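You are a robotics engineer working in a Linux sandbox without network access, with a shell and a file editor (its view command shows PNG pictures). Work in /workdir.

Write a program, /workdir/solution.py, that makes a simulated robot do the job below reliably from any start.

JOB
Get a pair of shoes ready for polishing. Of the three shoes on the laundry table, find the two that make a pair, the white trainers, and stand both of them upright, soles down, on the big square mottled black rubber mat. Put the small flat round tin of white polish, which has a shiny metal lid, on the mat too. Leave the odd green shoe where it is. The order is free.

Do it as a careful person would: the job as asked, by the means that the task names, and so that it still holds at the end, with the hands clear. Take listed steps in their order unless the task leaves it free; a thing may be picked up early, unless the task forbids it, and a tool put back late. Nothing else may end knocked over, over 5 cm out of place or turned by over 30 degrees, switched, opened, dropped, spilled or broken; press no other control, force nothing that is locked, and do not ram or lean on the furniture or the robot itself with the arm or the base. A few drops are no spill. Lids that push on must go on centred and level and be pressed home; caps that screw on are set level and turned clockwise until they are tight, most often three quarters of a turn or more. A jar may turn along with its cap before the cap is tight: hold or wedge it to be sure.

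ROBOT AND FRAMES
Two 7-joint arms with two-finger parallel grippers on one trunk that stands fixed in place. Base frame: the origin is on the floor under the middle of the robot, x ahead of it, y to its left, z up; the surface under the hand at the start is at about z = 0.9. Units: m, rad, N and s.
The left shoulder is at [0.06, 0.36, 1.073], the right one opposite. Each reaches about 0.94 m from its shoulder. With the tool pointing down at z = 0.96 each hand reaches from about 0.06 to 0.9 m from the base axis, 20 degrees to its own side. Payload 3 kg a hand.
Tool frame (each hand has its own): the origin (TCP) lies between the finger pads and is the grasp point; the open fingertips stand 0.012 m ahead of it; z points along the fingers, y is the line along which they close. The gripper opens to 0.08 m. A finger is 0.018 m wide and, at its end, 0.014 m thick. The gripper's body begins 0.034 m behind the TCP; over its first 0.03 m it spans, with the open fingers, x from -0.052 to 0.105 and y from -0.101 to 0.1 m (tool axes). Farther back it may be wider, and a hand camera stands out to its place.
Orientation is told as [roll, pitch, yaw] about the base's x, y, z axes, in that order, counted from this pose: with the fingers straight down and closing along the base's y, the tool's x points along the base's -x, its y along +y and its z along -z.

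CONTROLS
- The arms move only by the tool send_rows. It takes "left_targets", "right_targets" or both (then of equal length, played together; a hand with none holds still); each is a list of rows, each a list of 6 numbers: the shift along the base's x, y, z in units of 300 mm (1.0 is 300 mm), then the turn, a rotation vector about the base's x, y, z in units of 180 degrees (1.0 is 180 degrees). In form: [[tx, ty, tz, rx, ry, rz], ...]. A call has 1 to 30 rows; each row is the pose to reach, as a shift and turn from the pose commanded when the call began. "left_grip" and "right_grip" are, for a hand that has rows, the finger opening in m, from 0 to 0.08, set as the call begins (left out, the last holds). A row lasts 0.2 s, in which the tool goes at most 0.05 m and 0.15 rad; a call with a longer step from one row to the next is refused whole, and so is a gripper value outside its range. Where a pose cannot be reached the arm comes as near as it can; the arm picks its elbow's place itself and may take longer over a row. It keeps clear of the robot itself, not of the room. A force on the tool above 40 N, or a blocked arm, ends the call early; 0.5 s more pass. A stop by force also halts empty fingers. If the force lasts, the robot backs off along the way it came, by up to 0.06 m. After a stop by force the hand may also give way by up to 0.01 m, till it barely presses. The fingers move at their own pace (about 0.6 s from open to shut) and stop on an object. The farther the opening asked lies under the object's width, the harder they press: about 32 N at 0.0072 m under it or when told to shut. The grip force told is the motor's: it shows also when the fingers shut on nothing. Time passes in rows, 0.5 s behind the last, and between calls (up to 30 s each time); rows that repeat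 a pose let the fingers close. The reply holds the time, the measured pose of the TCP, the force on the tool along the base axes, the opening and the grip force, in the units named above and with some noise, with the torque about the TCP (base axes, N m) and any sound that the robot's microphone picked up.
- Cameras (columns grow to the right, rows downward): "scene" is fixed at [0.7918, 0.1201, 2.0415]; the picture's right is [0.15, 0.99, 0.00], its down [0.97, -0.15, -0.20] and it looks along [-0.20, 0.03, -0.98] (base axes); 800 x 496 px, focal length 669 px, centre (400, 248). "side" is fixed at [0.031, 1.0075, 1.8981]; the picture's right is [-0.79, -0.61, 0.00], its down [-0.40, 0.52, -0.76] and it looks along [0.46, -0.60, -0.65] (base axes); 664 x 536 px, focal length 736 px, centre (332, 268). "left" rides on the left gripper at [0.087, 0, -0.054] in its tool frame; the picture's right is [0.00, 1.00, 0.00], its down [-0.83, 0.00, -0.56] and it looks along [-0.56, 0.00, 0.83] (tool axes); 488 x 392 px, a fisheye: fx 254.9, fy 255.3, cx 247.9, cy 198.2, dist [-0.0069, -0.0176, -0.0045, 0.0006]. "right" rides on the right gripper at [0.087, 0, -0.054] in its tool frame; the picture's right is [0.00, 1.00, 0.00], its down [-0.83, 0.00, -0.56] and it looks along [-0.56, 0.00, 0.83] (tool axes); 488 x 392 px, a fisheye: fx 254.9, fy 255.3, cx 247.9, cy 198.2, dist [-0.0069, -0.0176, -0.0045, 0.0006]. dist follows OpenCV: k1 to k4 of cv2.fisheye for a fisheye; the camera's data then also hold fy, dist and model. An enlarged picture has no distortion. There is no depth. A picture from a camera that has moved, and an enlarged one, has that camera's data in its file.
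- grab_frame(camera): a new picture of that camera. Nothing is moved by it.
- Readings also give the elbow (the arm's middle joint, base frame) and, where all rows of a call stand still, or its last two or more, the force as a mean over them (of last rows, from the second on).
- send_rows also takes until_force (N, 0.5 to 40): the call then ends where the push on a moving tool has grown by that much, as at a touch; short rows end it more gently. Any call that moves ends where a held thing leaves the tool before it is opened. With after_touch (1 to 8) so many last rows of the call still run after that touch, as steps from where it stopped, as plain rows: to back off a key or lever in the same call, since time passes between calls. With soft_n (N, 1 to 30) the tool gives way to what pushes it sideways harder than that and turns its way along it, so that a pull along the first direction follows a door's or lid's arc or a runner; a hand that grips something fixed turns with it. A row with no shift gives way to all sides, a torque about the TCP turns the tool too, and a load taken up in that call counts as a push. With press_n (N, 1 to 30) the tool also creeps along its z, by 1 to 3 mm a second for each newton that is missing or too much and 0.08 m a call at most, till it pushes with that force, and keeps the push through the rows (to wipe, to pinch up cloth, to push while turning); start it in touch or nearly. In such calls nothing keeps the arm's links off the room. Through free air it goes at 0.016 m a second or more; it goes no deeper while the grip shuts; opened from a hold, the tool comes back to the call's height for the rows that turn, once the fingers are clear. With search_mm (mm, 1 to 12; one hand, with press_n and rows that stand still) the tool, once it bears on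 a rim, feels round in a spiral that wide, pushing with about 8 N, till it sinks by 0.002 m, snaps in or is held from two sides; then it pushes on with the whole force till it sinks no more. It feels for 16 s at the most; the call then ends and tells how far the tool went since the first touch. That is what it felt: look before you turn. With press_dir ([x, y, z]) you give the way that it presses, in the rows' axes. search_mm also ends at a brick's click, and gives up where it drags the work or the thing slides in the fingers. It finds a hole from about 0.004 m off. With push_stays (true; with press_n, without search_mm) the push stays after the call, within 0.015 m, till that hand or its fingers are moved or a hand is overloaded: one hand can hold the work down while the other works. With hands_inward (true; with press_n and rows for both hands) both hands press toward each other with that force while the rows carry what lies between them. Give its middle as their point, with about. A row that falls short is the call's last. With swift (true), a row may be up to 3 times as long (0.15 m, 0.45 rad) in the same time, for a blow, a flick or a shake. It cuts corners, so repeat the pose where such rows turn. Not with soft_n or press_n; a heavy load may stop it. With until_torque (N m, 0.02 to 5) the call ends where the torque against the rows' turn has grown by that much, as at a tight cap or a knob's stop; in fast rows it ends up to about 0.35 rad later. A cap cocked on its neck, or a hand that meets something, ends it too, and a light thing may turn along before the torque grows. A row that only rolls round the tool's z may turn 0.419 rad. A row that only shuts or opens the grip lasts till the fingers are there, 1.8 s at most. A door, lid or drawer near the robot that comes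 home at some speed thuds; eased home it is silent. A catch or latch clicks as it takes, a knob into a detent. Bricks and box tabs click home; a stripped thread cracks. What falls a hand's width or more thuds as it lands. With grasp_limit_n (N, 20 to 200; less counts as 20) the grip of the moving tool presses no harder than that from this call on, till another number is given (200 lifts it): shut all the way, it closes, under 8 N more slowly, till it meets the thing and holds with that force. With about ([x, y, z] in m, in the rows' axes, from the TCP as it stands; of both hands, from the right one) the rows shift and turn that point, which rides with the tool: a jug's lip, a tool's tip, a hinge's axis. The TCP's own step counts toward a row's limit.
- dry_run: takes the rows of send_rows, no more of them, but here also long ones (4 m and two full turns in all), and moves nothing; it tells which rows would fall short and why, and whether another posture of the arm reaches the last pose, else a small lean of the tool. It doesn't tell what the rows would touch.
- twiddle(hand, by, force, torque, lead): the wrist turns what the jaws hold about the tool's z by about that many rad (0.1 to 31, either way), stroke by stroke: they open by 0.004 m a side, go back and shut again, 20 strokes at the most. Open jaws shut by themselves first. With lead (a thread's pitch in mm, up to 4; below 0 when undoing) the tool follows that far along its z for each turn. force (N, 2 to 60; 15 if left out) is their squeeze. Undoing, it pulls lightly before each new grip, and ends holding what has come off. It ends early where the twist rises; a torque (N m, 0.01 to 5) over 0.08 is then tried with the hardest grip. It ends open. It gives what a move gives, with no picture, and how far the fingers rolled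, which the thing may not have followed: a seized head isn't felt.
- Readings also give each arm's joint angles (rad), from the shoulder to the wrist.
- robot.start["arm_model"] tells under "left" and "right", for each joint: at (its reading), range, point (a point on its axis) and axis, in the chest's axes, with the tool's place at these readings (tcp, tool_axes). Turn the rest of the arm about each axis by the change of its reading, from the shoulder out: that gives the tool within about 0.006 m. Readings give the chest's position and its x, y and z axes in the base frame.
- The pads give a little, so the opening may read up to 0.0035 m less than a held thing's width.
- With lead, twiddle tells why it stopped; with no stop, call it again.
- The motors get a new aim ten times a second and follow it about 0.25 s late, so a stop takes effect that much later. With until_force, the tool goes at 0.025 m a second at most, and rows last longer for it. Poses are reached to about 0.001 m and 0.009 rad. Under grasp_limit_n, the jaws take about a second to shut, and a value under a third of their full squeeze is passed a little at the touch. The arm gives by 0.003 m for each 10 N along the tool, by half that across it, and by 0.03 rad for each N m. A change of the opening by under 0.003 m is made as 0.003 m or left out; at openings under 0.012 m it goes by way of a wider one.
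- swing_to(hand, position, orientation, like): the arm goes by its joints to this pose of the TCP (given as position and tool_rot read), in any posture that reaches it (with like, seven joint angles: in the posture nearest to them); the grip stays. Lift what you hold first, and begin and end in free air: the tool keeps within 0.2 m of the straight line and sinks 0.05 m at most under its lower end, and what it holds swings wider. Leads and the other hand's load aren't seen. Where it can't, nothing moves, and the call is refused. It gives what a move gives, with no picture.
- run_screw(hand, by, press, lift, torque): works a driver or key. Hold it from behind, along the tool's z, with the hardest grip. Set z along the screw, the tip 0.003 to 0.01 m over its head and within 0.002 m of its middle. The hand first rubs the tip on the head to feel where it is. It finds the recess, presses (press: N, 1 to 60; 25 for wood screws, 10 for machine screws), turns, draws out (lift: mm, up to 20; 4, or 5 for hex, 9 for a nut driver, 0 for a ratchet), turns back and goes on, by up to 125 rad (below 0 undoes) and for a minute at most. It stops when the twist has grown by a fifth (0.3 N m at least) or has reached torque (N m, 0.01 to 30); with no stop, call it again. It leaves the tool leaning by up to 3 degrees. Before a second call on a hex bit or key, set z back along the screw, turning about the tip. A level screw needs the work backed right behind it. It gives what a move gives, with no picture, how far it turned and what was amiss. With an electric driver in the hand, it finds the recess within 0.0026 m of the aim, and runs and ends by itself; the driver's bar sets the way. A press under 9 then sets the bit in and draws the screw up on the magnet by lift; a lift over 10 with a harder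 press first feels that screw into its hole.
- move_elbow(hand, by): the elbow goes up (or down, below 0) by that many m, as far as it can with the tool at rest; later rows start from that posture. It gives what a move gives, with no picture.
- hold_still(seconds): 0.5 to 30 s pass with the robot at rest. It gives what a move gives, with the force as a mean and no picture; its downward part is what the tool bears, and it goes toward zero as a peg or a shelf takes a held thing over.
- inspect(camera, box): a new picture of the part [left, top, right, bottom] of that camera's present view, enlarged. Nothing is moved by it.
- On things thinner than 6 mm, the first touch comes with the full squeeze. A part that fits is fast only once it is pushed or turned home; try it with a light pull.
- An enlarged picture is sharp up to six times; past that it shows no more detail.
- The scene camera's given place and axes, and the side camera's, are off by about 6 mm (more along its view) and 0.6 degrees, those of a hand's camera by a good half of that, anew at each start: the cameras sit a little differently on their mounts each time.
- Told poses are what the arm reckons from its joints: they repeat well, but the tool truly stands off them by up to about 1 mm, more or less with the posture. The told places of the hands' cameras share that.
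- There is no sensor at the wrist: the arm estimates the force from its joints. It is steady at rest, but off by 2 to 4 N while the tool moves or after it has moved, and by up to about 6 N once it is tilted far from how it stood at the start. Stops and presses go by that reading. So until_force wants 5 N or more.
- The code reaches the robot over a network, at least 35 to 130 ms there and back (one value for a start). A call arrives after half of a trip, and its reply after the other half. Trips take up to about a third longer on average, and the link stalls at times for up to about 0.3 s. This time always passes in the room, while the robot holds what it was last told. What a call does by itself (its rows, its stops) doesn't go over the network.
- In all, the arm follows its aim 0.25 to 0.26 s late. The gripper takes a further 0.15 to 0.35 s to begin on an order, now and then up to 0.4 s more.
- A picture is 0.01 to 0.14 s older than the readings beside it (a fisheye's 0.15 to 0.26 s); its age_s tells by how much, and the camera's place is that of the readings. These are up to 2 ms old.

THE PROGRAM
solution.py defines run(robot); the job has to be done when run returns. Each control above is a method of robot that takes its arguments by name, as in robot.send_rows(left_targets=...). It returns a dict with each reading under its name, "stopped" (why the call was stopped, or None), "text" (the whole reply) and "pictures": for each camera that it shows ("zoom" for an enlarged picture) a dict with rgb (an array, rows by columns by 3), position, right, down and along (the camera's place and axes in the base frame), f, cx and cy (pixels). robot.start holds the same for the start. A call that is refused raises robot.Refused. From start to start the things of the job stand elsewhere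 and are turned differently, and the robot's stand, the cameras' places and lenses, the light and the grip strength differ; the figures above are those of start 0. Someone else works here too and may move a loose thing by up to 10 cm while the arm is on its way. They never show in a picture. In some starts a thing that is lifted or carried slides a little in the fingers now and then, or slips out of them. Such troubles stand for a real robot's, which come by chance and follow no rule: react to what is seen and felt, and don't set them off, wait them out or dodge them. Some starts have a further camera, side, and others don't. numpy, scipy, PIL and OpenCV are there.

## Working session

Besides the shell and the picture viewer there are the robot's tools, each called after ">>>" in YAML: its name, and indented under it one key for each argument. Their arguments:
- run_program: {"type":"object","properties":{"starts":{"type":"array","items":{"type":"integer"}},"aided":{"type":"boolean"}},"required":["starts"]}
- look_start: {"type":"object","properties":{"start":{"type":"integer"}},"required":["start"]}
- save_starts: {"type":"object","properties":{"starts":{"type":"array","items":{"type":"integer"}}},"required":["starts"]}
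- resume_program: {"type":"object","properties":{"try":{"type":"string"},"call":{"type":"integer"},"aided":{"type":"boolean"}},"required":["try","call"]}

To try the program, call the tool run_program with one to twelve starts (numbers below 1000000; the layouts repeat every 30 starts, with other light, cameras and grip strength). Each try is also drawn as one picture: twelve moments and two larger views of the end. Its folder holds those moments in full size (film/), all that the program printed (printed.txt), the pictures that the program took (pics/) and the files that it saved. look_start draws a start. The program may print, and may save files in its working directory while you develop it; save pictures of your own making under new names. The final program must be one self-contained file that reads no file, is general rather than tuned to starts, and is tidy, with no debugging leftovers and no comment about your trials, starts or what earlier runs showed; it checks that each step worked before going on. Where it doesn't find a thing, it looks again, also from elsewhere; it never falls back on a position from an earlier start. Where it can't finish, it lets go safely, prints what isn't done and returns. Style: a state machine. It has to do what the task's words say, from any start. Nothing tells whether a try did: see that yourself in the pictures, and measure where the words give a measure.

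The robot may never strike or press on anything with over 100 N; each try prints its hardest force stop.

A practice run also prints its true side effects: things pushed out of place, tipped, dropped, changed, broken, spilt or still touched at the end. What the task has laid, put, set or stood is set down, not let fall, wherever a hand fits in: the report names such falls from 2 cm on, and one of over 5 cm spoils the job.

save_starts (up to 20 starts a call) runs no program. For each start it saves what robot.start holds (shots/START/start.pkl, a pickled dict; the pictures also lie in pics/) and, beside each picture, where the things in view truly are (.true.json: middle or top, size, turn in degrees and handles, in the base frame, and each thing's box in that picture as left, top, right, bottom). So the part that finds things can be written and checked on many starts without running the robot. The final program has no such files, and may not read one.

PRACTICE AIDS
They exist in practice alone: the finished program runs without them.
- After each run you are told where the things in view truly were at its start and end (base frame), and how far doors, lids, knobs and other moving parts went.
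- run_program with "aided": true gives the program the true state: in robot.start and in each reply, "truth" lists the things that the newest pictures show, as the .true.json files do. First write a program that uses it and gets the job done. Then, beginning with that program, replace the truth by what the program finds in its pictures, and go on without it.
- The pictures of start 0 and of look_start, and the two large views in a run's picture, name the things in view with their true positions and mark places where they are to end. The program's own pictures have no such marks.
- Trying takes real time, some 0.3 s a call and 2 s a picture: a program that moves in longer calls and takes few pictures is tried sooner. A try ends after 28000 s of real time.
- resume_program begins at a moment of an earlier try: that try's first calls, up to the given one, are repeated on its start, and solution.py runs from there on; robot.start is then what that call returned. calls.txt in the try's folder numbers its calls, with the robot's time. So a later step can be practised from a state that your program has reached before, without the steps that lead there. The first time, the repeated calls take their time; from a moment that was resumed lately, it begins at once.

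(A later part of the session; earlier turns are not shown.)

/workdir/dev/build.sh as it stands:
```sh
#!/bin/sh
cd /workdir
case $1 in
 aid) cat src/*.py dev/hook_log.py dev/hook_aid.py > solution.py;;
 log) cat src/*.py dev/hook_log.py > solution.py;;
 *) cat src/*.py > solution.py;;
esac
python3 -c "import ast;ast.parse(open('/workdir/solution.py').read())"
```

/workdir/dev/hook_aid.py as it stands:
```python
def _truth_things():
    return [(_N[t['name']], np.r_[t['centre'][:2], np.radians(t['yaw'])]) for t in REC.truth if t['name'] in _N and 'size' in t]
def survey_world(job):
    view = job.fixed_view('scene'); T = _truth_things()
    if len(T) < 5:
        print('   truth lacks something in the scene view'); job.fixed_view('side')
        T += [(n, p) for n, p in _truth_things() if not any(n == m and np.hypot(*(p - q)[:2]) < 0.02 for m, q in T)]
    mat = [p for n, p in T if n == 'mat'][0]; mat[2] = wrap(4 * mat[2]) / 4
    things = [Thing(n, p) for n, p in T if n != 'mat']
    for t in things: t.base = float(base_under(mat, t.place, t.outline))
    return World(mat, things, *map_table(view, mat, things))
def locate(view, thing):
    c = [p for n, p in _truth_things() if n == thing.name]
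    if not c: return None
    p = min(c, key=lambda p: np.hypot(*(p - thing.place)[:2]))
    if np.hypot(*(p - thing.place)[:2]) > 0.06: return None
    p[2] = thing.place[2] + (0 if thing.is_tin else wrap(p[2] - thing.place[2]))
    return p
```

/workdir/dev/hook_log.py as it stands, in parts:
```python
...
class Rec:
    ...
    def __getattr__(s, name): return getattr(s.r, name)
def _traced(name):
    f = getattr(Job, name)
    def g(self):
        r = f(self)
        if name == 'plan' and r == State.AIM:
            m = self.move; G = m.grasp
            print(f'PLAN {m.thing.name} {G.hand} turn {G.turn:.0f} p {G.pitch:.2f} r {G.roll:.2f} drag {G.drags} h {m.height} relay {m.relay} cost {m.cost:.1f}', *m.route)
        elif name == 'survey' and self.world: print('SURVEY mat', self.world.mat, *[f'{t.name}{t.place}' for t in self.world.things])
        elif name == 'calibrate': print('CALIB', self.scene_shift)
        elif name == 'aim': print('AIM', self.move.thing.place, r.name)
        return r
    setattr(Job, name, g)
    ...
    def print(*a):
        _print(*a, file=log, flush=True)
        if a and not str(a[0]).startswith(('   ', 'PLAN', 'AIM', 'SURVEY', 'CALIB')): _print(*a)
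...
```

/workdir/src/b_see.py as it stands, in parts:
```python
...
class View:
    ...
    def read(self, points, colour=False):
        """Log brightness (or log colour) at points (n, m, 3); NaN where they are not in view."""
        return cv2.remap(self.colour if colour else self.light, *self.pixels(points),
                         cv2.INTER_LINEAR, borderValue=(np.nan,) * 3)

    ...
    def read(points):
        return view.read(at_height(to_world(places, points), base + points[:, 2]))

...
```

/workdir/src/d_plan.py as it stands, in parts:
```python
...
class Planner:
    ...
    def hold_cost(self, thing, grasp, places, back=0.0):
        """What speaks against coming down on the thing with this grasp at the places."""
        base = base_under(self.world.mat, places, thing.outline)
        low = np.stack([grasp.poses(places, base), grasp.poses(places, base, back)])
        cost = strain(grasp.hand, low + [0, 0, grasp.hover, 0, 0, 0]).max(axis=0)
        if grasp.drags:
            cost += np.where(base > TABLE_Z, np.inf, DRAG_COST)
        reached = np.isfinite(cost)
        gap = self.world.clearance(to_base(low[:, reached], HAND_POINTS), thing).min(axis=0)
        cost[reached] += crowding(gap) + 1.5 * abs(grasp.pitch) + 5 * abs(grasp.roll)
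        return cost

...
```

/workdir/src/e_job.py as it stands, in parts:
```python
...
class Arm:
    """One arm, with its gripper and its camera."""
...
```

```bash
cd /workdir; for s in 16 1 3; do echo == $s; grep -v "SURVEY\|^AIM.*GRIP" runs/008_start$s/log.txt | sed 's/ T \[[^]]*\]//' | cut -c1-220; done
```

```text
== 16
   #7 pic scene tin[0.634 0.389 0.912]79.0/0 mat[ 0.648 -0.163  0.904]91.0/0 trainer[0.669 0.199 0.945]58.0/0 trainer[0.903 0.209 0.945]-70.0/0 odd[0.838 0.523 0.945]123.0/0
   #10 pic right
   #11 pic scene
CALIB [ 0.004 -0.012  0.   ]
   #14 pic scene
PLAN trainer left turn 3 p 0.48 r 0.00 drag False h 0.04 relay False cost 4.4 [0.669 0.199 1.012] [ 0.639 -0.035  0.515] [ 0.639 -0.035  0.515] [ 0.61  -0.269  0.017]
   #17 pic left
   #19 pic left
   #21 t=30.6 left [0.6413, 0.1543, 0.9843] [0.002, 0.478, -2.129] w 0.08 F [0.5, -2.3, 0.8] 
   #22 t=33.6 left [0.6585, 0.184, 0.9742] [0.002, 0.478, -2.128] w 0.08 F [0.9, -1.2, -0.3] 
   #23 t=35.5 left [0.6595, 0.1835, 0.9741] [-0.002, 0.476, -2.129] w 0.0673 F [2.4, -1.6, -0.4] 
   #24 t=36.5 left [0.6589, 0.184, 1.0143] [-0.002, 0.475, -2.129] w 0.0673 F [1.4, -1.9, -5.4] 
   #25 t=39.1 left [0.6239, -0.0444, 1.0144] [0.002, 0.485, -2.63] w 0.0673 F [2.6, -1.1, -4.6] 
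   #26 t=41.8 left [0.5916, -0.2689, 1.0147] [0.001, 0.482, -3.121] w 0.0673 F [1.3, -1.3, -6.0] 
   #27 t=45.2 left [0.5917, -0.2689, 0.9819] [0.0, 0.482, -3.121] w 0.0673 F [2.1, -0.7, -3.3] stopped in row 14 (left hand): TOUCH; cp now lies on the row's line, as far along as the tool got
   #34 pic scene trainer[ 0.61  -0.268  0.953]1.0/0
PLAN trainer left turn 0 p 0.00 r 0.22 drag True h 0.0 relay True cost 17.5 [ 0.903  0.209 -1.222] [ 0.842  0.179 -0.873] [ 0.842  0.179 -0.873] [ 0.78   0.15  -0.524]
   #37 pic left
   #39 pic left
   #41 t=75.8 left [0.8696, 0.2934, 0.97] [0.218, -0.002, -1.217] w 0.08 F [2.7, -1.8, 2.1] 
   #42 t=77.8 left [0.8694, 0.2935, 0.9718] [0.215, -0.003, -1.217] w 0.0561 F [2.4, -0.7, 5.5] 
   #43 t=79.5 left [0.7828, 0.247, 0.972] [0.234, -0.004, -0.871] w 0.0527 F [3.5, 0.7, 6.5] 
   #44 t=81.1 left [0.7024, 0.1938, 0.9708] [0.223, -0.003, -0.524] w 0.0527 F [8.2, 1.4, 7.5] 
   #51 pic scene trainer[0.793 0.162 0.945]-22.0/0
PLAN trainer left turn 0 p 0.00 r -0.11 drag False h 0.04 relay False cost 2.9 [ 0.793  0.162 -0.384] [ 0.72   0.007 -0.183] [ 0.72   0.007 -0.183] [ 0.648 -0.148  0.017]
   #54 pic left
   #56 pic left
   #58 t=104.6 left [0.7444, 0.1831, 0.9755] [-0.115, -0.002, -0.384] w 0.08 F [1.1, -0.9, 0.6] 
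   #59 t=107.8 left [0.7763, 0.1698, 0.9661] [-0.117, -0.002, -0.386] w 0.08 F [-1.4, -2.6, 3.1] 
   #60 t=109.7 left [0.776, 0.17, 0.9657] [-0.119, -0.002, -0.388] w 0.0673 F [-0.7, 0.3, 0.8] 
   #61 t=110.7 left [0.7772, 0.1706, 1.0047] [-0.098, 0.005, -0.379] w 0.0673 F [-0.2, -0.6, -4.5] 
   #62 t=112.9 left [0.7034, 0.0114, 1.0054] [-0.11, -0.002, -0.19] w 0.0673 F [0.8, 1.3, -4.6] 
   #63 t=114.8 left [0.6289, -0.1474, 1.0062] [-0.115, 0.0, 0.016] w 0.0673 F [1.4, -0.7, -4.9] 
   #64 t=118.2 left [0.6295, -0.1474, 0.9737] [-0.117, 0.002, 0.025] w 0.0673 F [0.1, -0.7, -3.0] stopped in row 14 (left hand): TOUCH; cp now lies on the row's line, as far along as the tool got
   #71 pic scene trainer[ 0.65  -0.148  0.953]2.0/0
PLAN tin left turn 0 p 0.00 r 0.00 drag False h 0.04 relay False cost 0.9 [0.634 0.389 4.712] [0.58  0.075 4.73 ] [0.58  0.075 4.73 ] [ 0.546 -0.03   4.73 ]
   #74 pic left
   #76 pic left
   #78 t=142.8 left [0.6343, 0.3892, 0.9308] [0.0, -0.004, -1.571] w 0.08 F [0.9, -1.2, 1.1] 
   #79 t=144.6 left [0.6334, 0.3891, 0.9147] [-0.002, -0.002, -1.571] w 0.08 F [0.4, -0.6, 1.7] 
   #80 t=147.2 left [0.634, 0.3893, 0.9148] [0.0, 0.005, -1.571] w 0.0 F [1.2, -0.2, -0.6] 
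tin: the grip missed it
   #87 pic scene tin[0.552 0.424 0.912]76.0/0
PLAN tin left turn 0 p -0.20 r 0.00 drag False h 0.04 relay False cost 1.6 [0.552 0.424 4.712] [0.58  0.084 4.73 ] [0.58  0.084 4.73 ] [ 0.546 -0.03   4.73 ]
   #90 pic left
   #92 pic left
   #94 t=172.7 left [0.5525, 0.4239, 0.9337] [0.002, -0.195, -1.576] w 0.0797 F [0.8, 0.0, 1.8] 
   #95 t=174.4 left [0.5516, 0.4236, 0.916] [-0.005, -0.195, -1.567] w 0.0797 F [0.0, -1.2, 1.2] 
   #96 t=176.4 left [0.5517, 0.4235, 0.916] [-0.003, -0.197, -1.567] w 0.0719 F [0.5, -1.4, 0.9] 
   #97 t=177.4 left [0.5524, 0.4246, 0.9566] [-0.005, -0.204, -1.576] w 0.0719 F [-0.5, -1.0, -0.8] 
   #98 t=180.7 left [0.5795, 0.0835, 0.9552] [0.005, -0.199, -1.557] w 0.0719 F [0.4, -1.4, 0.4] 
   #99 t=182.4 left [0.5457, -0.0301, 0.9566] [0.004, -0.199, -1.547] w 0.0719 F [1.4, -1.4, -1.0] 
   #100 t=185.7 left [0.5456, -0.0295, 0.9241] [0.002, -0.199, -1.547] w 0.0719 F [1.2, 0.7, 2.9] stopped in row 13 (left hand): TOUCH; cp now lies on the row's line, as far along as the tool got
   #107 pic scene tin[ 0.546 -0.03   0.92 ]77.0/0
Both trainers and the tin are on the mat.
== 1
   #6 pic scene tin[0.753 0.521 0.912]90.0/0 mat[ 0.701 -0.222  0.904]3.0/0 trainer[0.617 0.18  0.945]90.0/0 trainer[0.775 0.21  0.945]67.0/0 odd[0.942 0.517 0.945]0.0/0
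   #9 pic right
   #10 pic scene
CALIB [-0.017 -0.005  0.   ]
   #13 pic scene
PLAN trainer right turn 0 p 0.00 r -0.11 drag False h 0.04 relay False cost 3.1 [0.617 0.18  1.571] [ 0.58  -0.083  0.812] [ 0.58  -0.083  0.812] [ 0.708 -0.347  0.052]
   #16 pic right
   #18 pic right
   #20 t=32.3 right [0.6158, 0.127, 0.9754] [-0.11, -0.007, 1.571] w 0.08 F [-1.1, 0.2, 1.3] 
   #21 t=35.5 right [0.6158, 0.1613, 0.965] [-0.11, -0.005, 1.571] w 0.08 F [0.9, -1.4, -0.2] 
   #22 t=37.5 right [0.6154, 0.1617, 0.9649] [-0.114, 0.0, 1.567] w 0.067 F [-1.2, 0.0, 0.7] 
   #23 t=38.5 right [0.6161, 0.162, 1.0058] [-0.105, 0.004, 1.576] w 0.067 F [-0.6, -0.1, -5.9] 
   #24 t=41.3 right [0.5662, -0.0959, 1.0044] [-0.11, 0.003, 0.806] w 0.067 F [-1.7, 1.0, -5.2] 
   #25 t=44.5 right [0.69, -0.3461, 1.0061] [-0.113, -0.003, 0.059] w 0.0664 F [-1.6, -0.3, -5.4] 
   #26 t=47.6 right [0.6893, -0.3466, 0.9776] [-0.112, -0.005, 0.059] w 0.0664 F [-1.8, -0.1, -4.5] stopped in row 13 (right hand): TOUCH; cp now lies on the row's line, as far along as the tool got
   #33 pic scene trainer[ 0.709 -0.349  0.953]3.0/0
PLAN trainer left turn 3 p 0.24 r 0.22 drag False h 0.04 relay False cost 4.7 [0.775 0.21  1.169] [ 0.718 -0.005  0.611] [ 0.718 -0.005  0.611] [ 0.661 -0.219  0.052]
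   #36 pic left
   #38 pic left
   #40 t=70.4 left [0.7516, 0.1627, 0.9866] [0.222, 0.239, -1.972] w 0.08 F [-1.6, 0.5, -1.2] 
   #41 t=73.6 left [0.7656, 0.1952, 0.9765] [0.22, 0.239, -1.971] w 0.08 F [-2.9, 1.7, -0.8] 
   #42 t=75.6 left [0.7662, 0.1947, 0.9789] [0.223, 0.234, -1.967] w 0.0632 F [-5.3, 2.1, 2.4] 
   #43 t=76.7 left [0.7647, 0.1934, 1.0138] [0.211, 0.243, -1.976] w 0.0014 F [-1.3, 2.2, -1.6] stopped in row 2 (left hand): the held thing left the tool; cp is now the measured one
trainer: it slipped out of the fingers
   #50 pic scene trainer[0.779 0.21  0.945]57.0/0
PLAN trainer left turn 3 p 0.24 r 0.11 drag False h 0.04 relay False cost 4.8 [0.779 0.21  0.995] [0.719 0.005 0.524] [0.719 0.005 0.524] [ 0.66  -0.199  0.052]
   #53 pic left
   #55 pic left
   #57 t=103.4 left [0.7486, 0.1657, 0.9824] [0.113, 0.241, -2.143] w 0.08 F [1.9, 2.3, -0.5] 
   #58 t=106.6 left [0.7684, 0.1963, 0.9723] [0.113, 0.241, -2.143] w 0.08 F [1.0, 1.5, 0.5] 
   #59 t=109.0 left [0.7682, 0.1963, 0.9723] [0.112, 0.239, -2.152] w 0.067 F [1.7, 2.3, 0.0] 
   #60 t=110.0 left [0.7674, 0.1957, 1.011] [0.108, 0.237, -2.143] w 0.067 F [0.4, 1.3, -8.3] 
   #61 t=112.5 left [0.7044, -0.0024, 1.0134] [0.107, 0.239, -2.617] w 0.067 F [-1.5, 1.7, -6.9] 
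   #62 t=115.0 left [0.641, -0.1992, 1.0113] [0.11, 0.243, -3.091] w 0.067 F [-1.2, 2.5, -5.9] 
   #63 t=118.2 left [0.6407, -0.1993, 0.9834] [0.113, 0.246, -3.089] w 0.0661 F [-2.5, -0.5, -2.7] stopped in row 13 (left hand): TOUCH; cp now lies on the row's line, as far along as the tool got
   #70 pic scene trainer[ 0.659 -0.201  0.953]1.0/0
PLAN tin left turn 0 p -0.20 r 0.00 drag False h 0.04 relay False cost 3.8 [0.753 0.521 0.   ] [0.74  0.521 0.   ] [0.74  0.521 0.   ] [ 0.594 -0.092 -1.518]
   #73 pic left
   #75 pic left
   #77 t=146.9 left [0.7534, 0.5207, 0.9313] [-0.002, -0.199, 0.0] w 0.08 F [-0.9, 2.0, -1.7] 
   #78 t=148.7 left [0.7531, 0.5213, 0.9165] [-0.002, -0.199, 0.0] w 0.08 F [-0.3, 2.5, -0.2] 
   #79 t=150.7 left [0.753, 0.5212, 0.9163] [-0.002, -0.199, 0.0] w 0.0719 F [-0.4, 2.6, -0.2] 
   #80 t=151.8 left [0.7525, 0.5213, 0.9564] [-0.002, -0.197, 0.0] w 0.0719 F [-2.0, 2.0, -2.3] 
   #81 t=152.6 left [0.7405, 0.5201, 0.9559] [0.005, -0.204, -0.002] w 0.0719 F [-0.3, 1.4, -3.5] 
   #82 t=158.4 left [0.5961, -0.0825, 0.9556] [-0.002, -0.202, -1.497] w 0.0217 F [-0.9, 1.1, -0.7] stopped in row 26 (left hand): the held thing left the tool; cp is now the measured one
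tin: it slipped out of the fingers
   #89 pic scene tin[0.617 0.002 0.917]3.0/8
PLAN tin left turn 0 p 0.00 r 0.00 drag False h 0.04 relay False cost 1.4 [0.617 0.002 4.712] [ 0.606 -0.045  4.739] [ 0.606 -0.045  4.739] [ 0.594 -0.092  4.765]
   #92 pic left
   #94 pic left
   #96 t=185.6 left [0.6173, 0.0022, 0.9403] [-0.002, 0.002, -1.574] w 0.0795 F [-2.7, -0.1, -1.4] 
   #97 t=187.4 left [0.6168, 0.0016, 0.923] [-0.002, 0.0, -1.566] w 0.0795 F [-1.0, 2.6, -0.1] 
   #98 t=189.5 left [0.6167, 0.0017, 0.9233] [0.004, -0.003, -1.565] w 0.0719 F [-1.1, 1.6, -0.7] 
   #99 t=190.5 left [0.6174, 0.0022, 0.9549] [-0.002, 0.002, -1.572] w 0.0719 F [-1.6, 1.4, -3.3] 
   #100 t=192.3 left [0.6052, -0.0448, 0.9552] [0.003, -0.002, -1.545] w 0.0719 F [-1.3, 1.1, -3.2] 
   #101 t=193.5 left [0.5942, -0.0923, 0.9549] [-0.005, 0.002, -1.516] w 0.0719 F [-2.2, 2.4, -1.8] 
   #102 t=196.4 left [0.595, -0.0922, 0.9311] [-0.005, 0.003, -1.516] w 0.0719 F [-3.5, 3.7, 5.1] stopped in row 11 (left hand): TOUCH; cp now lies on the row's line, as far along as the tool got
   #109 pic scene tin[ 0.595 -0.094  0.92 ]6.0/0
Both trainers and the tin are on the mat.
== 3
   #5 pic scene tin[0.542 0.601 0.912]131.0/0 mat[ 0.683 -0.192  0.904]-164.0/0 trainer[0.574 0.259 0.945]99.0/0 trainer[0.842 0.24  0.945]-5.0/0 odd[0.823 0.529 0.945]162.0/0
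   #8 pic right
   #9 pic scene
CALIB [ 0.013 -0.001  0.   ]
   #12 pic scene
PLAN trainer right turn 0 p 0.00 r -0.11 drag False h 0.04 relay False cost 3.6 [0.574 0.259 1.728] [ 0.646 -0.027  1.004] [ 0.646 -0.027  1.004] [ 0.717 -0.312  0.279]
   #15 pic right
   #17 pic right trainer[0.586 0.34  0.945]100.0/0
trainer: it is no longer there
AIM [0.574 0.259 1.728] LET_GO
   #23 pic scene
PLAN trainer left turn 3 p 0.00 r 0.00 drag False h 0.04 relay True cost 4.7 [0.586 0.34  1.745] [0.578 0.275 1.658] [0.578 0.275 1.658] [0.57  0.21  1.571]
   #26 pic left
   #28 pic left
   #30 t=49.2 left [0.5949, 0.2881, 0.9702] [0.0, 0.005, -1.395] w 0.0799 F [1.3, 0.7, -0.1] 
   #31 t=52.2 left [0.5892, 0.3223, 0.9614] [0.003, -0.004, -1.403] w 0.0799 F [1.4, -0.5, 0.6] 
   #32 t=54.7 left [0.5886, 0.3219, 0.9616] [-0.002, -0.003, -1.405] w 0.0664 F [0.9, 1.1, 1.0] 
   #33 t=55.8 left [0.5895, 0.3231, 1.0004] [0.003, -0.002, -1.394] w 0.0664 F [2.0, -0.4, -5.5] 
   #34 t=57.0 left [0.58, 0.2561, 1.0015] [0.0, 0.002, -1.483] w 0.0664 F [1.8, 0.0, -4.7] 
   #35 t=58.2 left [0.5695, 0.192, 1.0013] [-0.002, 0.0, -1.571] w 0.0664 F [1.1, 0.8, -5.4] 
   #36 t=62.0 left [0.5695, 0.1922, 0.9615] [-0.002, -0.002, -1.569] w 0.0664 F [1.7, 0.6, -5.5] stopped in row 16 (left hand): TOUCH; cp now lies on the row's line, as far along as the tool got
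   #43 pic scene trainer[0.57  0.21  0.945]90.0/0
PLAN trainer right turn 0 p 0.00 r 0.00 drag False h 0.04 relay False cost 1.4 [0.57  0.21  1.571] [ 0.644 -0.051  0.925] [ 0.644 -0.051  0.925] [ 0.717 -0.312  0.279]
   #46 pic right
   #48 pic right
   #50 t=86.7 right [0.5697, 0.157, 0.9709] [-0.002, 0.0, 1.571] w 0.0799 F [0.2, -0.7, -1.4] 
   #51 t=89.9 right [0.57, 0.192, 0.9619] [0.007, 0.0, 1.571] w 0.0799 F [0.0, -2.6, -2.3] 
   #52 t=92.2 right [0.5701, 0.192, 0.9624] [0.01, -0.001, 1.571] w 0.0659 F [-0.3, -2.9, -0.6] 
   #53 t=93.4 right [0.57, 0.192, 0.9998] [-0.002, 0.0, 1.571] w 0.0659 F [0.1, -2.2, -7.8] 
   #54 t=96.2 right [0.6326, -0.066, 1.0012] [0.0, 0.002, 0.929] w 0.0659 F [1.0, 0.8, -5.2] 
   #55 t=99.1 right [0.6999, -0.3163, 1.001] [-0.004, -0.002, 0.277] w 0.0659 F [-1.2, 0.0, -7.9] 
   #56 t=102.1 right [0.7005, -0.317, 0.9708] [-0.004, -0.002, 0.277] w 0.0659 F [-0.7, -2.7, -5.1] stopped in row 12 (right hand): TOUCH; cp now lies on the row's line, as far along as the tool got
   #63 pic scene trainer[ 0.719 -0.313  0.953]16.0/0
PLAN trainer left turn 3 p 0.24 r 0.22 drag False h 0.04 relay False cost 3.9 [ 0.842  0.24  -0.087] [0.762 0.026 0.096] [0.762 0.026 0.096] [ 0.682 -0.187  0.279]
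   #66 pic left
   #68 pic left
   #70 t=126.8 left [0.7898, 0.2471, 0.9863] [0.216, 0.241, 3.056] w 0.0799 F [1.6, 0.3, -0.2] 
   #71 t=129.8 left [0.8241, 0.2442, 0.976] [0.222, 0.244, 3.058] w 0.0799 F [0.8, 0.6, -0.2] 
   #72 t=131.8 left [0.8236, 0.2443, 0.9771] [0.225, 0.248, 3.059] w 0.0648 F [0.1, -0.3, 3.0] 
   #73 t=132.8 left [0.825, 0.244, 1.016] [0.218, 0.234, 3.05] w 0.0648 F [0.8, -1.6, -5.8] 
   #74 t=135.4 left [0.7435, 0.0274, 1.016] [0.223, 0.243, -3.045] w 0.0648 F [1.6, -1.2, -4.6] 
   #75 t=138.0 left [0.664, -0.1887, 1.0167] [0.217, 0.234, -2.868] w 0.0648 F [1.7, -0.3, -4.4] 
   #76 t=141.4 left [0.6633, -0.1902, 0.985] [0.22, 0.234, -2.859] w 0.0648 F [1.4, -0.6, -1.7] stopped in row 14 (left hand): TOUCH; cp now lies on the row's line, as far along as the tool got
   #83 pic scene trainer[ 0.684 -0.19   0.953]13.0/0
PLAN tin left turn 0 p 0.00 r 0.00 drag False h 0.04 relay False cost 1.5 [0.542 0.601 5.498] [0.58  0.428 5.498] [0.58  0.428 5.498] [ 0.55  -0.09   5.515]
   #86 pic left
   #88 pic left
   #90 t=168.7 left [0.5424, 0.6005, 0.9327] [0.002, 0.002, -0.787] w 0.0797 F [1.1, 0.8, 0.3] 
   #91 t=170.4 left [0.5418, 0.6009, 0.9152] [-0.007, -0.005, -0.787] w 0.0797 F [1.3, 1.3, -0.3] 
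   #92 t=172.4 left [0.5417, 0.6009, 0.9149] [-0.007, -0.005, -0.787] w 0.0694 F [1.3, 1.2, -0.3] 
   #93 t=173.4 left [0.5421, 0.6013, 0.9549] [0.002, 0.003, -0.787] w 0.0694 F [1.7, -0.3, -1.4] 
   #94 t=175.6 left [0.5798, 0.4279, 0.955] [0.003, -0.003, -0.785] w 0.0694 F [0.6, 1.0, -1.0] 
   #95 t=180.4 left [0.5505, -0.0804, 0.9553] [-0.003, -0.003, -0.771] w 0.0694 F [0.4, 0.3, -1.0] 
tin: it could not be carried all the way
   #96 t=183.7 left [0.5506, -0.0796, 0.9227] [-0.005, -0.005, -0.763] w 0.0694 F [1.9, 0.0, -0.6] stopped in row 14 (left hand): TOUCH; cp now lies on the row's line, as far along as the tool got
   #103 pic scene tin[ 0.551 -0.08   0.92 ]133.0/0
Both trainers and the tin are on the mat.
```

```bash
cd /workdir; python3 - <<'E'
s=open('src/d_plan.py').read()
s=s.replace("1.5 * abs(grasp.pitch) + 5 * abs(grasp.roll)","1.5 * abs(grasp.pitch) + 55 * grasp.roll ** 2")
open('src/d_plan.py','w').write(s)
s=open('dev/hook_log.py').read()
s=s.replace("def _traced(name):","""_move = Arm.move
def _logged_move(self, goal, *a, **k):
    ok = _move(self, goal, *a, **k)
    if not ok and not self.reply['stopped']: print('   SHORT', goal, self.pose, repr(self.reply['text']))
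    return ok
Arm.move = _logged_move
def _traced(name):""")
open('dev/hook_log.py','w').write(s)
E
dev/build.sh aid; grep -B12 -A3 "slipped" runs/008_start2/log.txt | cut -c1-200
```

```text
   #63 pic scene trainer[ 0.694 -0.365  0.953]-1.0/0
SURVEY mat [ 0.69  -0.239  0.   ] tin[0.532 0.421 0.279] trainer[0.645 0.23  1.693] trainer[ 0.694 -0.365 -0.017] odd[ 0.71   0.569 -2.932]
PLAN trainer left turn 3 p 0.24 r 0.22 drag False h 0.04 relay False cost 4.9 [0.645 0.23  1.693] [ 0.647 -0.002  0.846] [ 0.647 -0.002  0.846] [ 0.65  -0.234  0.   ]
   #66 pic left
   #68 pic left
AIM [0.645 0.23  1.693] GRIP
   #70 t=132.4 left [0.6486, 0.1767, 0.9864] [0.218, 0.239, -1.451] w 0.08 F [-0.1, 0.7, 1.1] T [0.02, 0.11, 0.13] 
   #71 t=135.6 left [0.6443, 0.2118, 0.9763] [0.216, 0.239, -1.451] w 0.08 F [-1.3, 0.1, 1.5] T [-0.06, -0.07, -0.07] 
   #72 t=137.6 left [0.644, 0.2117, 0.977] [0.221, 0.243, -1.443] w 0.0653 F [-1.7, 0.4, 4.1] T [0.01, -0.08, -0.04] 
   #73 t=138.6 left [0.6444, 0.2115, 1.0157] [0.216, 0.239, -1.456] w 0.0653 F [1.2, 0.9, -5.9] T [-0.08, 0.18, -0.11] 
   #74 t=141.6 left [0.6344, -0.0129, 1.0159] [0.227, 0.238, -2.286] w 0.0631 F [0.9, 0.2, -5.2] T [0.0, 0.1, -0.09] 
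   #75 t=143.3 left [0.6326, -0.0956, 1.0224] [0.223, 0.25, -2.616] w 0.004 F [-0.8, 0.4, -0.1] T [-0.07, -0.12, -0.11] stopped in row 6 (left hand): the held thing left the tool; cp is now the measur
trainer: it slipped out of the fingers
   #82 pic scene trainer[ 0.645 -0.074  0.953]13.0/0
SURVEY mat [ 0.69  -0.239  0.   ] tin[0.532 0.421 0.279] trainer[ 0.645 -0.074  0.227] trainer[ 0.694 -0.365 -0.017] odd[ 0.71   0.569 -2.932]
PLAN trainer right turn 3 p 0.00 r 0.11 drag False h 0.04 relay False cost 1.9 [ 0.645 -0.074  0.227] [ 0.667 -0.154  0.113] [ 0.667 -0.154  0.113] [ 0.69  -0.234 -0.   ]
```

>>> run_program:
  starts: [3,6,7,8,9,10,11,12]
  aided: true

```text
start 3: the program ran to its end; ended at 139 s after 72 calls; force stops 0; side effects: none; picture: runs/009_start3/film.png
truly, at the start (base frame, m): white polish tin middle [0.542, 0.601, 0.912], turned 131.0 degrees; rubber mat middle [0.683, -0.192, 0.904], turned -164.0 degrees; trainer middle [0.574, 0.259, 0.945], turned 99.0 degrees; trainer middle [0.842, 0.24, 0.945], turned -5.0 degrees; garden clog middle [0.823, 0.529, 0.945], turned 162.0 degrees
truly, at the end (base frame, m): white polish tin middle [0.552, -0.08, 0.92], turned 133.0 degrees; rubber mat middle [0.683, -0.192, 0.904], turned -164.0 degrees; trainer middle [0.718, -0.314, 0.953], turned 17.0 degrees; trainer middle [0.644, -0.199, 0.953], turned 16.0 degrees; garden clog middle [0.823, 0.529, 0.945], turned 162.0 degrees; kitchen scale tare button middle [0.552, -0.655, 0.919], slid to -0.0 (shut 0.0, open 0.002); kitchen scale middle [0.638, -0.6, 0.909], turned -90.0 degrees
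truly, parts that move: kitchen scale tare button slides from 0 (shut) to 2 (open) mm: -0 at the start, -0 to -0 on the way, -0 at the end; iron heat dial turns from 0 (shut) to 270 (open) degrees: 0 at the start, 0 to 0 on the way, 0 at the end; spray bottle trigger turns from 0 (shut) to 20 (open) degrees: -0 at the start, -0 to -0 on the way, -0 at the end; tumble dryer start button slides from 0 (shut) to 2 (open) mm: -0 at the start, -0 to -0 on the way, -0 at the end; tumble dryer power button slides from 0 (shut) to 2 (open) mm: -0 at the start, -0 to -0 on the way, -0 at the end
tin: it could not be carried all the way
Both trainers and the tin are on the mat.

start 6: the program ran to its end; ended at 155 s after 85 calls; force stops 0; side effects: none; picture: runs/009_start6/film.png
truly, at the start (base frame, m): white polish tin middle [0.53, 0.412, 0.912], turned 107.0 degrees; rubber mat middle [0.649, -0.38, 0.904], turned 0.0 degrees; trainer middle [0.545, 0.004, 0.945], turned 80.0 degrees; trainer middle [0.806, 0.062, 0.945], turned -12.0 degrees; garden clog middle [0.901, 0.396, 0.945], turned 3.0 degrees; detergent cup middle [0.957, 0.25, 0.943], turned 0.0 degrees
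truly, at the end (base frame, m): white polish tin middle [0.509, -0.245, 0.92], turned 108.0 degrees; rubber mat middle [0.649, -0.38, 0.904], turned 0.0 degrees; trainer middle [0.651, -0.511, 0.953], turned 1.0 degrees; trainer middle [0.649, -0.355, 0.953], turned -6.0 degrees; garden clog middle [0.901, 0.396, 0.945], turned 3.0 degrees
truly, parts that move: tumble dryer start button slides from 0 (shut) to 2 (open) mm: -0 at the start, -0 to -0 on the way, -0 at the end; tumble dryer power button slides from 0 (shut) to 2 (open) mm: -0 at the start, -0 to -0 on the way, -0 at the end
Both trainers and the tin are on the mat.

start 7: the program ran to its end; ended at 186 s after 93 calls; force stops 0; side effects: none; picture: runs/009_start7/film.png
truly, at the start (base frame, m): white polish tin middle [0.554, 0.514, 0.912], turned -18.0 degrees; rubber mat middle [0.699, -0.124, 0.904], turned -80.0 degrees; trainer middle [0.587, 0.28, 0.945], turned 90.0 degrees; trainer middle [0.797, 0.264, 0.945], turned 47.0 degrees; garden clog middle [0.828, 0.552, 0.945], turned 135.0 degrees; measuring beaker middle [1.015, -0.22, 0.975], turned 0.0 degrees; softener salt tub middle [1.008, -0.05, 0.96], turned 0.0 degrees
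truly, at the end (base frame, m): white polish tin middle [0.577, -0.008, 0.92], turned -24.0 degrees; rubber mat middle [0.699, -0.124, 0.904], turned -80.0 degrees; trainer middle [0.68, -0.123, 0.953], turned 10.0 degrees; trainer middle [0.721, -0.247, 0.953], turned 10.0 degrees; garden clog middle [0.828, 0.552, 0.945], turned 135.0 degrees; kitchen scale tare button middle [0.552, -0.605, 0.919], slid to -0.0 (shut 0.0, open 0.002); kitchen scale middle [0.638, -0.55, 0.909], turned -90.0 degrees
truly, parts that move: kitchen scale tare button slides from 0 (shut) to 2 (open) mm: -0 at the start, -0 to -0 on the way, -0 at the end
Both trainers and the tin are on the mat.

start 8: the program ran to its end; ended at 202 s after 104 calls; force stops 0; side effects: none; picture: runs/009_start8/film.png
truly, at the start (base frame, m): white polish tin middle [0.529, 0.659, 0.912], turned 171.0 degrees; rubber mat middle [0.69, -0.175, 0.904], turned 0.0 degrees; trainer middle [0.607, 0.183, 0.945], turned 102.0 degrees; trainer middle [0.779, 0.37, 0.945], turned -106.0 degrees; garden clog middle [0.635, 0.555, 0.945], turned 93.0 degrees
truly, at the end (base frame, m): white polish tin middle [0.59, -0.04, 0.92], turned 125.0 degrees; rubber mat middle [0.69, -0.175, 0.904], turned 0.0 degrees; trainer middle [0.691, -0.299, 0.953], turned 180.0 degrees; trainer middle [0.65, -0.16, 0.953], turned 1.0 degrees; garden clog middle [0.635, 0.555, 0.945], turned 93.0 degrees; kitchen scale tare button middle [0.552, -0.605, 0.919], slid to -0.0 (shut 0.0, open 0.002); kitchen scale middle [0.638, -0.55, 0.909], turned -90.0 degrees
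truly, parts that move: kitchen scale tare button slides from 0 (shut) to 2 (open) mm: -0 at the start, -0 to -0 on the way, -0 at the end; tumble dryer start button slides from 0 (shut) to 2 (open) mm: -0 at the start, -0 to -0 on the way, -0 at the end; tumble dryer power button slides from 0 (shut) to 2 (open) mm: -0 at the start, -0 to -0 on the way, -0 at the end
trainer: it is no longer there
Both trainers and the tin are on the mat.

start 9: the program ran to its end; ended at 208 s after 109 calls; force stops 0; side effects: none; picture: runs/009_start9/film.png
truly, at the start (base frame, m): white polish tin middle [0.523, 0.55, 0.912], turned 51.0 degrees; rubber mat middle [0.668, -0.184, 0.904], turned 83.0 degrees; trainer middle [0.599, 0.28, 0.945], turned 91.0 degrees; trainer middle [0.861, 0.279, 0.945], turned 34.0 degrees; garden clog middle [0.804, 0.527, 0.945], turned -13.0 degrees
truly, at the end (base frame, m): white polish tin middle [0.585, -0.039, 0.92], turned 44.0 degrees; rubber mat middle [0.668, -0.184, 0.904], turned 83.0 degrees; trainer middle [0.677, -0.171, 0.953], turned -8.0 degrees; trainer middle [0.619, -0.281, 0.953], turned -14.0 degrees; garden clog middle [0.804, 0.527, 0.945], turned -13.0 degrees; kitchen scale tare button middle [0.552, -0.655, 0.919], slid to -0.0 (shut 0.0, open 0.002); kitchen scale middle [0.638, -0.6, 0.909], turned -90.0 degrees
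truly, parts that move: kitchen scale tare button slides from 0 (shut) to 2 (open) mm: -0 at the start, -0 to -0 on the way, -0 at the end; tumble dryer start button slides from 0 (shut) to 2 (open) mm: -0 at the start, -0 to -0 on the way, -0 at the end
trainer: it slipped out of the fingers
trainer: it slipped out of the fingers
Both trainers and the tin are on the mat.

start 10: the program ran to its end; ended at 184 s after 92 calls; force stops 0; side effects: none; picture: runs/009_start10/film.png
truly, at the start (base frame, m): white polish tin middle [0.683, 0.158, 0.912], turned 16.0 degrees; rubber mat middle [0.69, -0.273, 0.904], turned 0.0 degrees; trainer middle [0.57, 0.137, 0.945], turned 90.0 degrees; trainer middle [0.825, 0.101, 0.945], turned -104.0 degrees; garden clog middle [0.575, 0.424, 0.945], turned -53.0 degrees
truly, at the end (base frame, m): white polish tin middle [0.59, -0.138, 0.92], turned 16.0 degrees; rubber mat middle [0.69, -0.273, 0.904], turned 0.0 degrees; trainer middle [0.69, -0.398, 0.953], turned 0.0 degrees; trainer middle [0.691, -0.269, 0.953], turned -180.0 degrees; garden clog middle [0.575, 0.424, 0.945], turned -53.0 degrees; kitchen scale tare button middle [0.552, -0.705, 0.919], slid to -0.0 (shut 0.0, open 0.002); kitchen scale middle [0.638, -0.65, 0.909], turned -90.0 degrees
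truly, parts that move: kitchen scale tare button slides from 0 (shut) to 2 (open) mm: -0 at the start, -0 to -0 on the way, -0 at the end; iron heat dial turns from 0 (shut) to 270 (open) degrees: 0 at the start, 0 to 0 on the way, 0 at the end; spray bottle trigger turns from 0 (shut) to 20 (open) degrees: -0 at the start, -0 to -0 on the way, -0 at the end
Both trainers and the tin are on the mat.

start 11: the program ran to its end; ended at 159 s after 80 calls; force stops 0; side effects: none; picture: runs/009_start11/film.png
truly, at the start (base frame, m): white polish tin middle [0.642, 0.448, 0.912], turned -89.0 degrees; rubber mat middle [0.692, -0.157, 0.904], turned 180.0 degrees; trainer middle [0.572, 0.212, 0.945], turned 108.0 degrees; trainer middle [0.782, 0.248, 0.945], turned 66.0 degrees; garden clog middle [0.829, 0.561, 0.945], turned -160.0 degrees; softener salt tub middle [1.008, -0.1, 0.96], turned 0.0 degrees
truly, at the end (base frame, m): white polish tin middle [0.593, -0.022, 0.92], turned -178.0 degrees; rubber mat middle [0.692, -0.157, 0.904], turned 180.0 degrees; trainer middle [0.693, -0.281, 0.953], turned 180.0 degrees; trainer middle [0.652, -0.14, 0.953], turned 0.0 degrees; garden clog middle [0.829, 0.561, 0.945], turned -160.0 degrees; kitchen scale tare button middle [0.552, -0.655, 0.919], slid to -0.0 (shut 0.0, open 0.002); kitchen scale middle [0.638, -0.6, 0.909], turned -90.0 degrees
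truly, parts that move: kitchen scale tare button slides from 0 (shut) to 2 (open) mm: -0 at the start, -0 to -0 on the way, -0 at the end; iron heat dial turns from 0 (shut) to 270 (open) degrees: 0 at the start, 0 to 0 on the way, 0 at the end; spray bottle trigger turns from 0 (shut) to 20 (open) degrees: -0 at the start, -0 to -0 on the way, -0 at the end; tumble dryer start button slides from 0 (shut) to 2 (open) mm: -0 at the start, -0 to -0 on the way, -0 at the end
Both trainers and the tin are on the mat.

start 12: the program ran to its end; ended at 339 s after 180 calls; force stops 0; side effects: none; picture: runs/009_start12/film.png
truly, at the start (base frame, m): white polish tin middle [0.602, 0.404, 0.912], turned -108.0 degrees; rubber mat middle [0.695, -0.262, 0.904], turned 5.0 degrees; trainer middle [0.562, 0.173, 0.945], turned -110.0 degrees; trainer middle [0.801, 0.353, 0.945], turned -144.0 degrees; garden clog middle [0.644, 0.56, 0.945], turned -175.0 degrees
truly, at the end (base frame, m): white polish tin middle [0.584, -0.137, 0.92], turned -105.0 degrees; rubber mat middle [0.695, -0.262, 0.904], turned 5.0 degrees; trainer middle [0.706, -0.385, 0.953], turned -175.0 degrees; trainer middle [0.694, -0.258, 0.953], turned -175.0 degrees; garden clog middle [0.644, 0.56, 0.945], turned -175.0 degrees; kitchen scale tare button middle [0.552, -0.705, 0.919], slid to -0.0 (shut 0.0, open 0.002); kitchen scale middle [0.638, -0.65, 0.909], turned -90.0 degrees
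truly, parts that move: kitchen scale tare button slides from 0 (shut) to 2 (open) mm: -0 at the start, -0 to -0 on the way, -0 at the end; iron heat dial turns from 0 (shut) to 270 (open) degrees: 0 at the start, 0 to 0 on the way, 0 at the end; spray bottle trigger turns from 0 (shut) to 20 (open) degrees: -0 at the start, -0 to -0 on the way, -0 at the end
trainer: it slipped out of the fingers
trainer: it slipped out of the fingers
tin: it slipped out of the fingers
tin: it slipped out of the fingers
tin: the fingers met something
Both trainers and the tin are on the mat.
```

>>> run_program:
  starts: [13,14,15,17,18,19]
  aided: true

```text
start 13: the program ran to its end; ended at 174 s after 91 calls; force stops 0; side effects: none; picture: runs/010_start13/film.png
truly, at the start (base frame, m): white polish tin middle [0.526, 0.41, 0.912], turned -28.0 degrees; rubber mat middle [0.639, -0.231, 0.904], turned -88.0 degrees; trainer middle [0.555, 0.185, 0.945], turned 85.0 degrees; trainer middle [0.78, 0.152, 0.945], turned 165.0 degrees; garden clog middle [0.847, 0.442, 0.945], turned 117.0 degrees
truly, at the end (base frame, m): white polish tin middle [0.535, -0.1, 0.92], turned -27.0 degrees; rubber mat middle [0.639, -0.231, 0.904], turned -88.0 degrees; trainer middle [0.643, -0.356, 0.953], turned 2.0 degrees; trainer middle [0.598, -0.227, 0.953], turned -177.0 degrees; garden clog middle [0.847, 0.442, 0.945], turned 117.0 degrees; kitchen scale tare button middle [0.552, -0.705, 0.919], slid to -0.0 (shut 0.0, open 0.002); kitchen scale middle [0.638, -0.65, 0.909], turned -90.0 degrees
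truly, parts that move: kitchen scale tare button slides from 0 (shut) to 2 (open) mm: -0 at the start, -0 to -0 on the way, -0 at the end; iron heat dial turns from 0 (shut) to 270 (open) degrees: 0 at the start, 0 to 0 on the way, 0 at the end
tin: it slipped out of the fingers
Both trainers and the tin are on the mat.

start 14: the program ran to its end; ended at 139 s after 73 calls; force stops 0; side effects: none; picture: runs/010_start14/film.png
truly, at the start (base frame, m): white polish tin middle [0.556, 0.469, 0.912], turned -17.0 degrees; rubber mat middle [0.666, -0.23, 0.904], turned 0.0 degrees; trainer middle [0.546, 0.18, 0.945], turned 90.0 degrees; trainer middle [0.69, 0.161, 0.945], turned -108.0 degrees; garden clog middle [0.783, 0.414, 0.945], turned 164.0 degrees; detergent cup middle [0.974, 0.4, 0.943], turned 0.0 degrees
truly, at the end (base frame, m): white polish tin middle [0.566, -0.095, 0.92], turned -17.0 degrees; rubber mat middle [0.666, -0.23, 0.904], turned 0.0 degrees; trainer middle [0.667, -0.356, 0.953], turned 0.0 degrees; trainer middle [0.647, -0.226, 0.953], turned -179.0 degrees; garden clog middle [0.783, 0.414, 0.945], turned 164.0 degrees; kitchen scale tare button middle [0.552, -0.705, 0.919], slid to -0.0 (shut 0.0, open 0.002); kitchen scale middle [0.638, -0.65, 0.909], turned -90.0 degrees
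truly, parts that move: kitchen scale tare button slides from 0 (shut) to 2 (open) mm: -0 at the start, -0 to -0 on the way, -0 at the end; iron heat dial turns from 0 (shut) to 270 (open) degrees: 0 at the start, 0 to 0 on the way, 0 at the end; tumble dryer start button slides from 0 (shut) to 2 (open) mm: -0 at the start, -0 to -0 on the way, -0 at the end
Both trainers and the tin are on the mat.

start 15: the program ran to its end; ended at 183 s after 93 calls; force stops 0; side effects: none; picture: runs/010_start15/film.png
truly, at the start (base frame, m): white polish tin middle [0.697, 0.356, 0.912], turned 158.0 degrees; rubber mat middle [0.69, -0.265, 0.904], turned 0.0 degrees; trainer middle [0.557, 0.172, 0.945], turned -90.0 degrees; trainer middle [0.742, 0.108, 0.945], turned 122.0 degrees; garden clog middle [0.605, 0.537, 0.945], turned -159.0 degrees; measuring beaker middle [0.998, -0.355, 0.975], turned 0.0 degrees; softener salt tub middle [1.008, -0.15, 0.96], turned 0.0 degrees
truly, at the end (base frame, m): white polish tin middle [0.589, -0.13, 0.92], turned 158.0 degrees; rubber mat middle [0.69, -0.265, 0.904], turned 0.0 degrees; trainer middle [0.689, -0.389, 0.953], turned 180.0 degrees; trainer middle [0.69, -0.261, 0.953], turned 180.0 degrees; garden clog middle [0.605, 0.537, 0.945], turned -159.0 degrees; kitchen scale tare button middle [0.552, -0.705, 0.919], slid to -0.0 (shut 0.0, open 0.002); kitchen scale middle [0.638, -0.65, 0.909], turned -90.0 degrees
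truly, parts that move: kitchen scale tare button slides from 0 (shut) to 2 (open) mm: -0 at the start, -0 to -0 on the way, -0 at the end; iron heat dial turns from 0 (shut) to 270 (open) degrees: 0 at the start, 0 to 0 on the way, 0 at the end
Both trainers and the tin are on the mat.

start 17: the program ran to its end; ended at 140 s after 72 calls; force stops 0; side effects: none; picture: runs/010_start17/film.png
truly, at the start (base frame, m): white polish tin middle [0.581, 0.541, 0.912], turned 37.0 degrees; rubber mat middle [0.658, -0.18, 0.904], turned 0.0 degrees; trainer middle [0.538, 0.23, 0.945], turned 90.0 degrees; trainer middle [0.69, 0.344, 0.945], turned 92.0 degrees; garden clog middle [0.912, 0.582, 0.945], turned -8.0 degrees
truly, at the end (base frame, m): white polish tin middle [0.559, -0.045, 0.92], turned 36.0 degrees; rubber mat middle [0.658, -0.18, 0.904], turned 0.0 degrees; trainer middle [0.659, -0.303, 0.953], turned -179.0 degrees; trainer middle [0.638, -0.173, 0.953], turned -1.0 degrees; garden clog middle [0.912, 0.582, 0.945], turned -8.0 degrees; kitchen scale tare button middle [0.552, -0.655, 0.919], slid to -0.0 (shut 0.0, open 0.002); kitchen scale middle [0.638, -0.6, 0.909], turned -90.0 degrees
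truly, parts that move: kitchen scale tare button slides from 0 (shut) to 2 (open) mm: -0 at the start, -0 to -0 on the way, -0 at the end; iron heat dial turns from 0 (shut) to 270 (open) degrees: 0 at the start, 0 to 0 on the way, 0 at the end; tumble dryer start button slides from 0 (shut) to 2 (open) mm: -0 at the start, -0 to -0 on the way, -0 at the end
Both trainers and the tin are on the mat.

start 18: the program ran to its end; ended at 208 s after 108 calls; force stops 0; side effects: none; picture: runs/010_start18/film.png
truly, at the start (base frame, m): white polish tin middle [0.519, 0.553, 0.912], turned -103.0 degrees; rubber mat middle [0.65, -0.094, 0.904], turned -1.0 degrees; trainer middle [0.616, 0.3, 0.945], turned 91.0 degrees; trainer middle [0.79, 0.332, 0.945], turned 109.0 degrees; garden clog middle [0.769, 0.568, 0.945], turned -169.0 degrees; softener salt tub middle [1.008, -0.1, 0.96], turned 0.0 degrees; measuring beaker middle [0.998, -0.234, 0.975], turned 0.0 degrees
truly, at the end (base frame, m): white polish tin middle [0.532, 0.043, 0.92], turned -119.0 degrees; rubber mat middle [0.65, -0.094, 0.904], turned -1.0 degrees; trainer middle [0.648, -0.199, 0.953], turned -1.0 degrees; trainer middle [0.652, -0.078, 0.953], turned -1.0 degrees; garden clog middle [0.769, 0.568, 0.945], turned -169.0 degrees; kitchen scale tare button middle [0.552, -0.655, 0.919], slid to -0.0 (shut 0.0, open 0.002); kitchen scale middle [0.638, -0.6, 0.909], turned -90.0 degrees
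truly, parts that move: kitchen scale tare button slides from 0 (shut) to 2 (open) mm: -0 at the start, -0 to -0 on the way, -0 at the end; spray bottle trigger turns from 0 (shut) to 20 (open) degrees: -0 at the start, -0 to -0 on the way, -0 at the end; tumble dryer start button slides from 0 (shut) to 2 (open) mm: -0 at the start, -0 to -0 on the way, -0 at the end; tumble dryer power button slides from 0 (shut) to 2 (open) mm: -0 at the start, -0 to -0 on the way, -0 at the end
trainer: it slipped out of the fingers
trainer: it slipped out of the fingers
Both trainers and the tin are on the mat.

start 19: the program ran to its end; ended at 156 s after 86 calls; force stops 0; side effects: none; picture: runs/010_start19/film.png
truly, at the start (base frame, m): white polish tin middle [0.687, 0.297, 0.912], turned 9.0 degrees; rubber mat middle [0.69, -0.156, 0.904], turned 0.0 degrees; trainer middle [0.575, 0.199, 0.945], turned 85.0 degrees; trainer middle [0.799, 0.185, 0.945], turned -175.0 degrees; garden clog middle [0.816, 0.547, 0.945], turned 127.0 degrees; kitchen scale middle [0.638, -0.55, 0.909], turned -90.0 degrees
truly, at the end (base frame, m): white polish tin middle [0.59, -0.02, 0.92], turned 12.0 degrees; rubber mat middle [0.69, -0.156, 0.904], turned 0.0 degrees; trainer middle [0.692, -0.284, 0.953], turned 0.0 degrees; trainer middle [0.67, -0.144, 0.953], turned -179.0 degrees; garden clog middle [0.816, 0.547, 0.945], turned 127.0 degrees; kitchen scale tare button middle [0.552, -0.605, 0.919], slid to -0.0 (shut 0.0, open 0.002); kitchen scale middle [0.638, -0.55, 0.909], turned -90.0 degrees
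truly, parts that move: kitchen scale tare button slides from 0 (shut) to 2 (open) mm: -0 at the start, -0 to -0 on the way, -0 at the end; iron heat dial turns from 0 (shut) to 270 (open) degrees: 0 at the start, 0 to 0 on the way, 0 at the end
tin: the fingers met something
Both trainers and the tin are on the mat.
```

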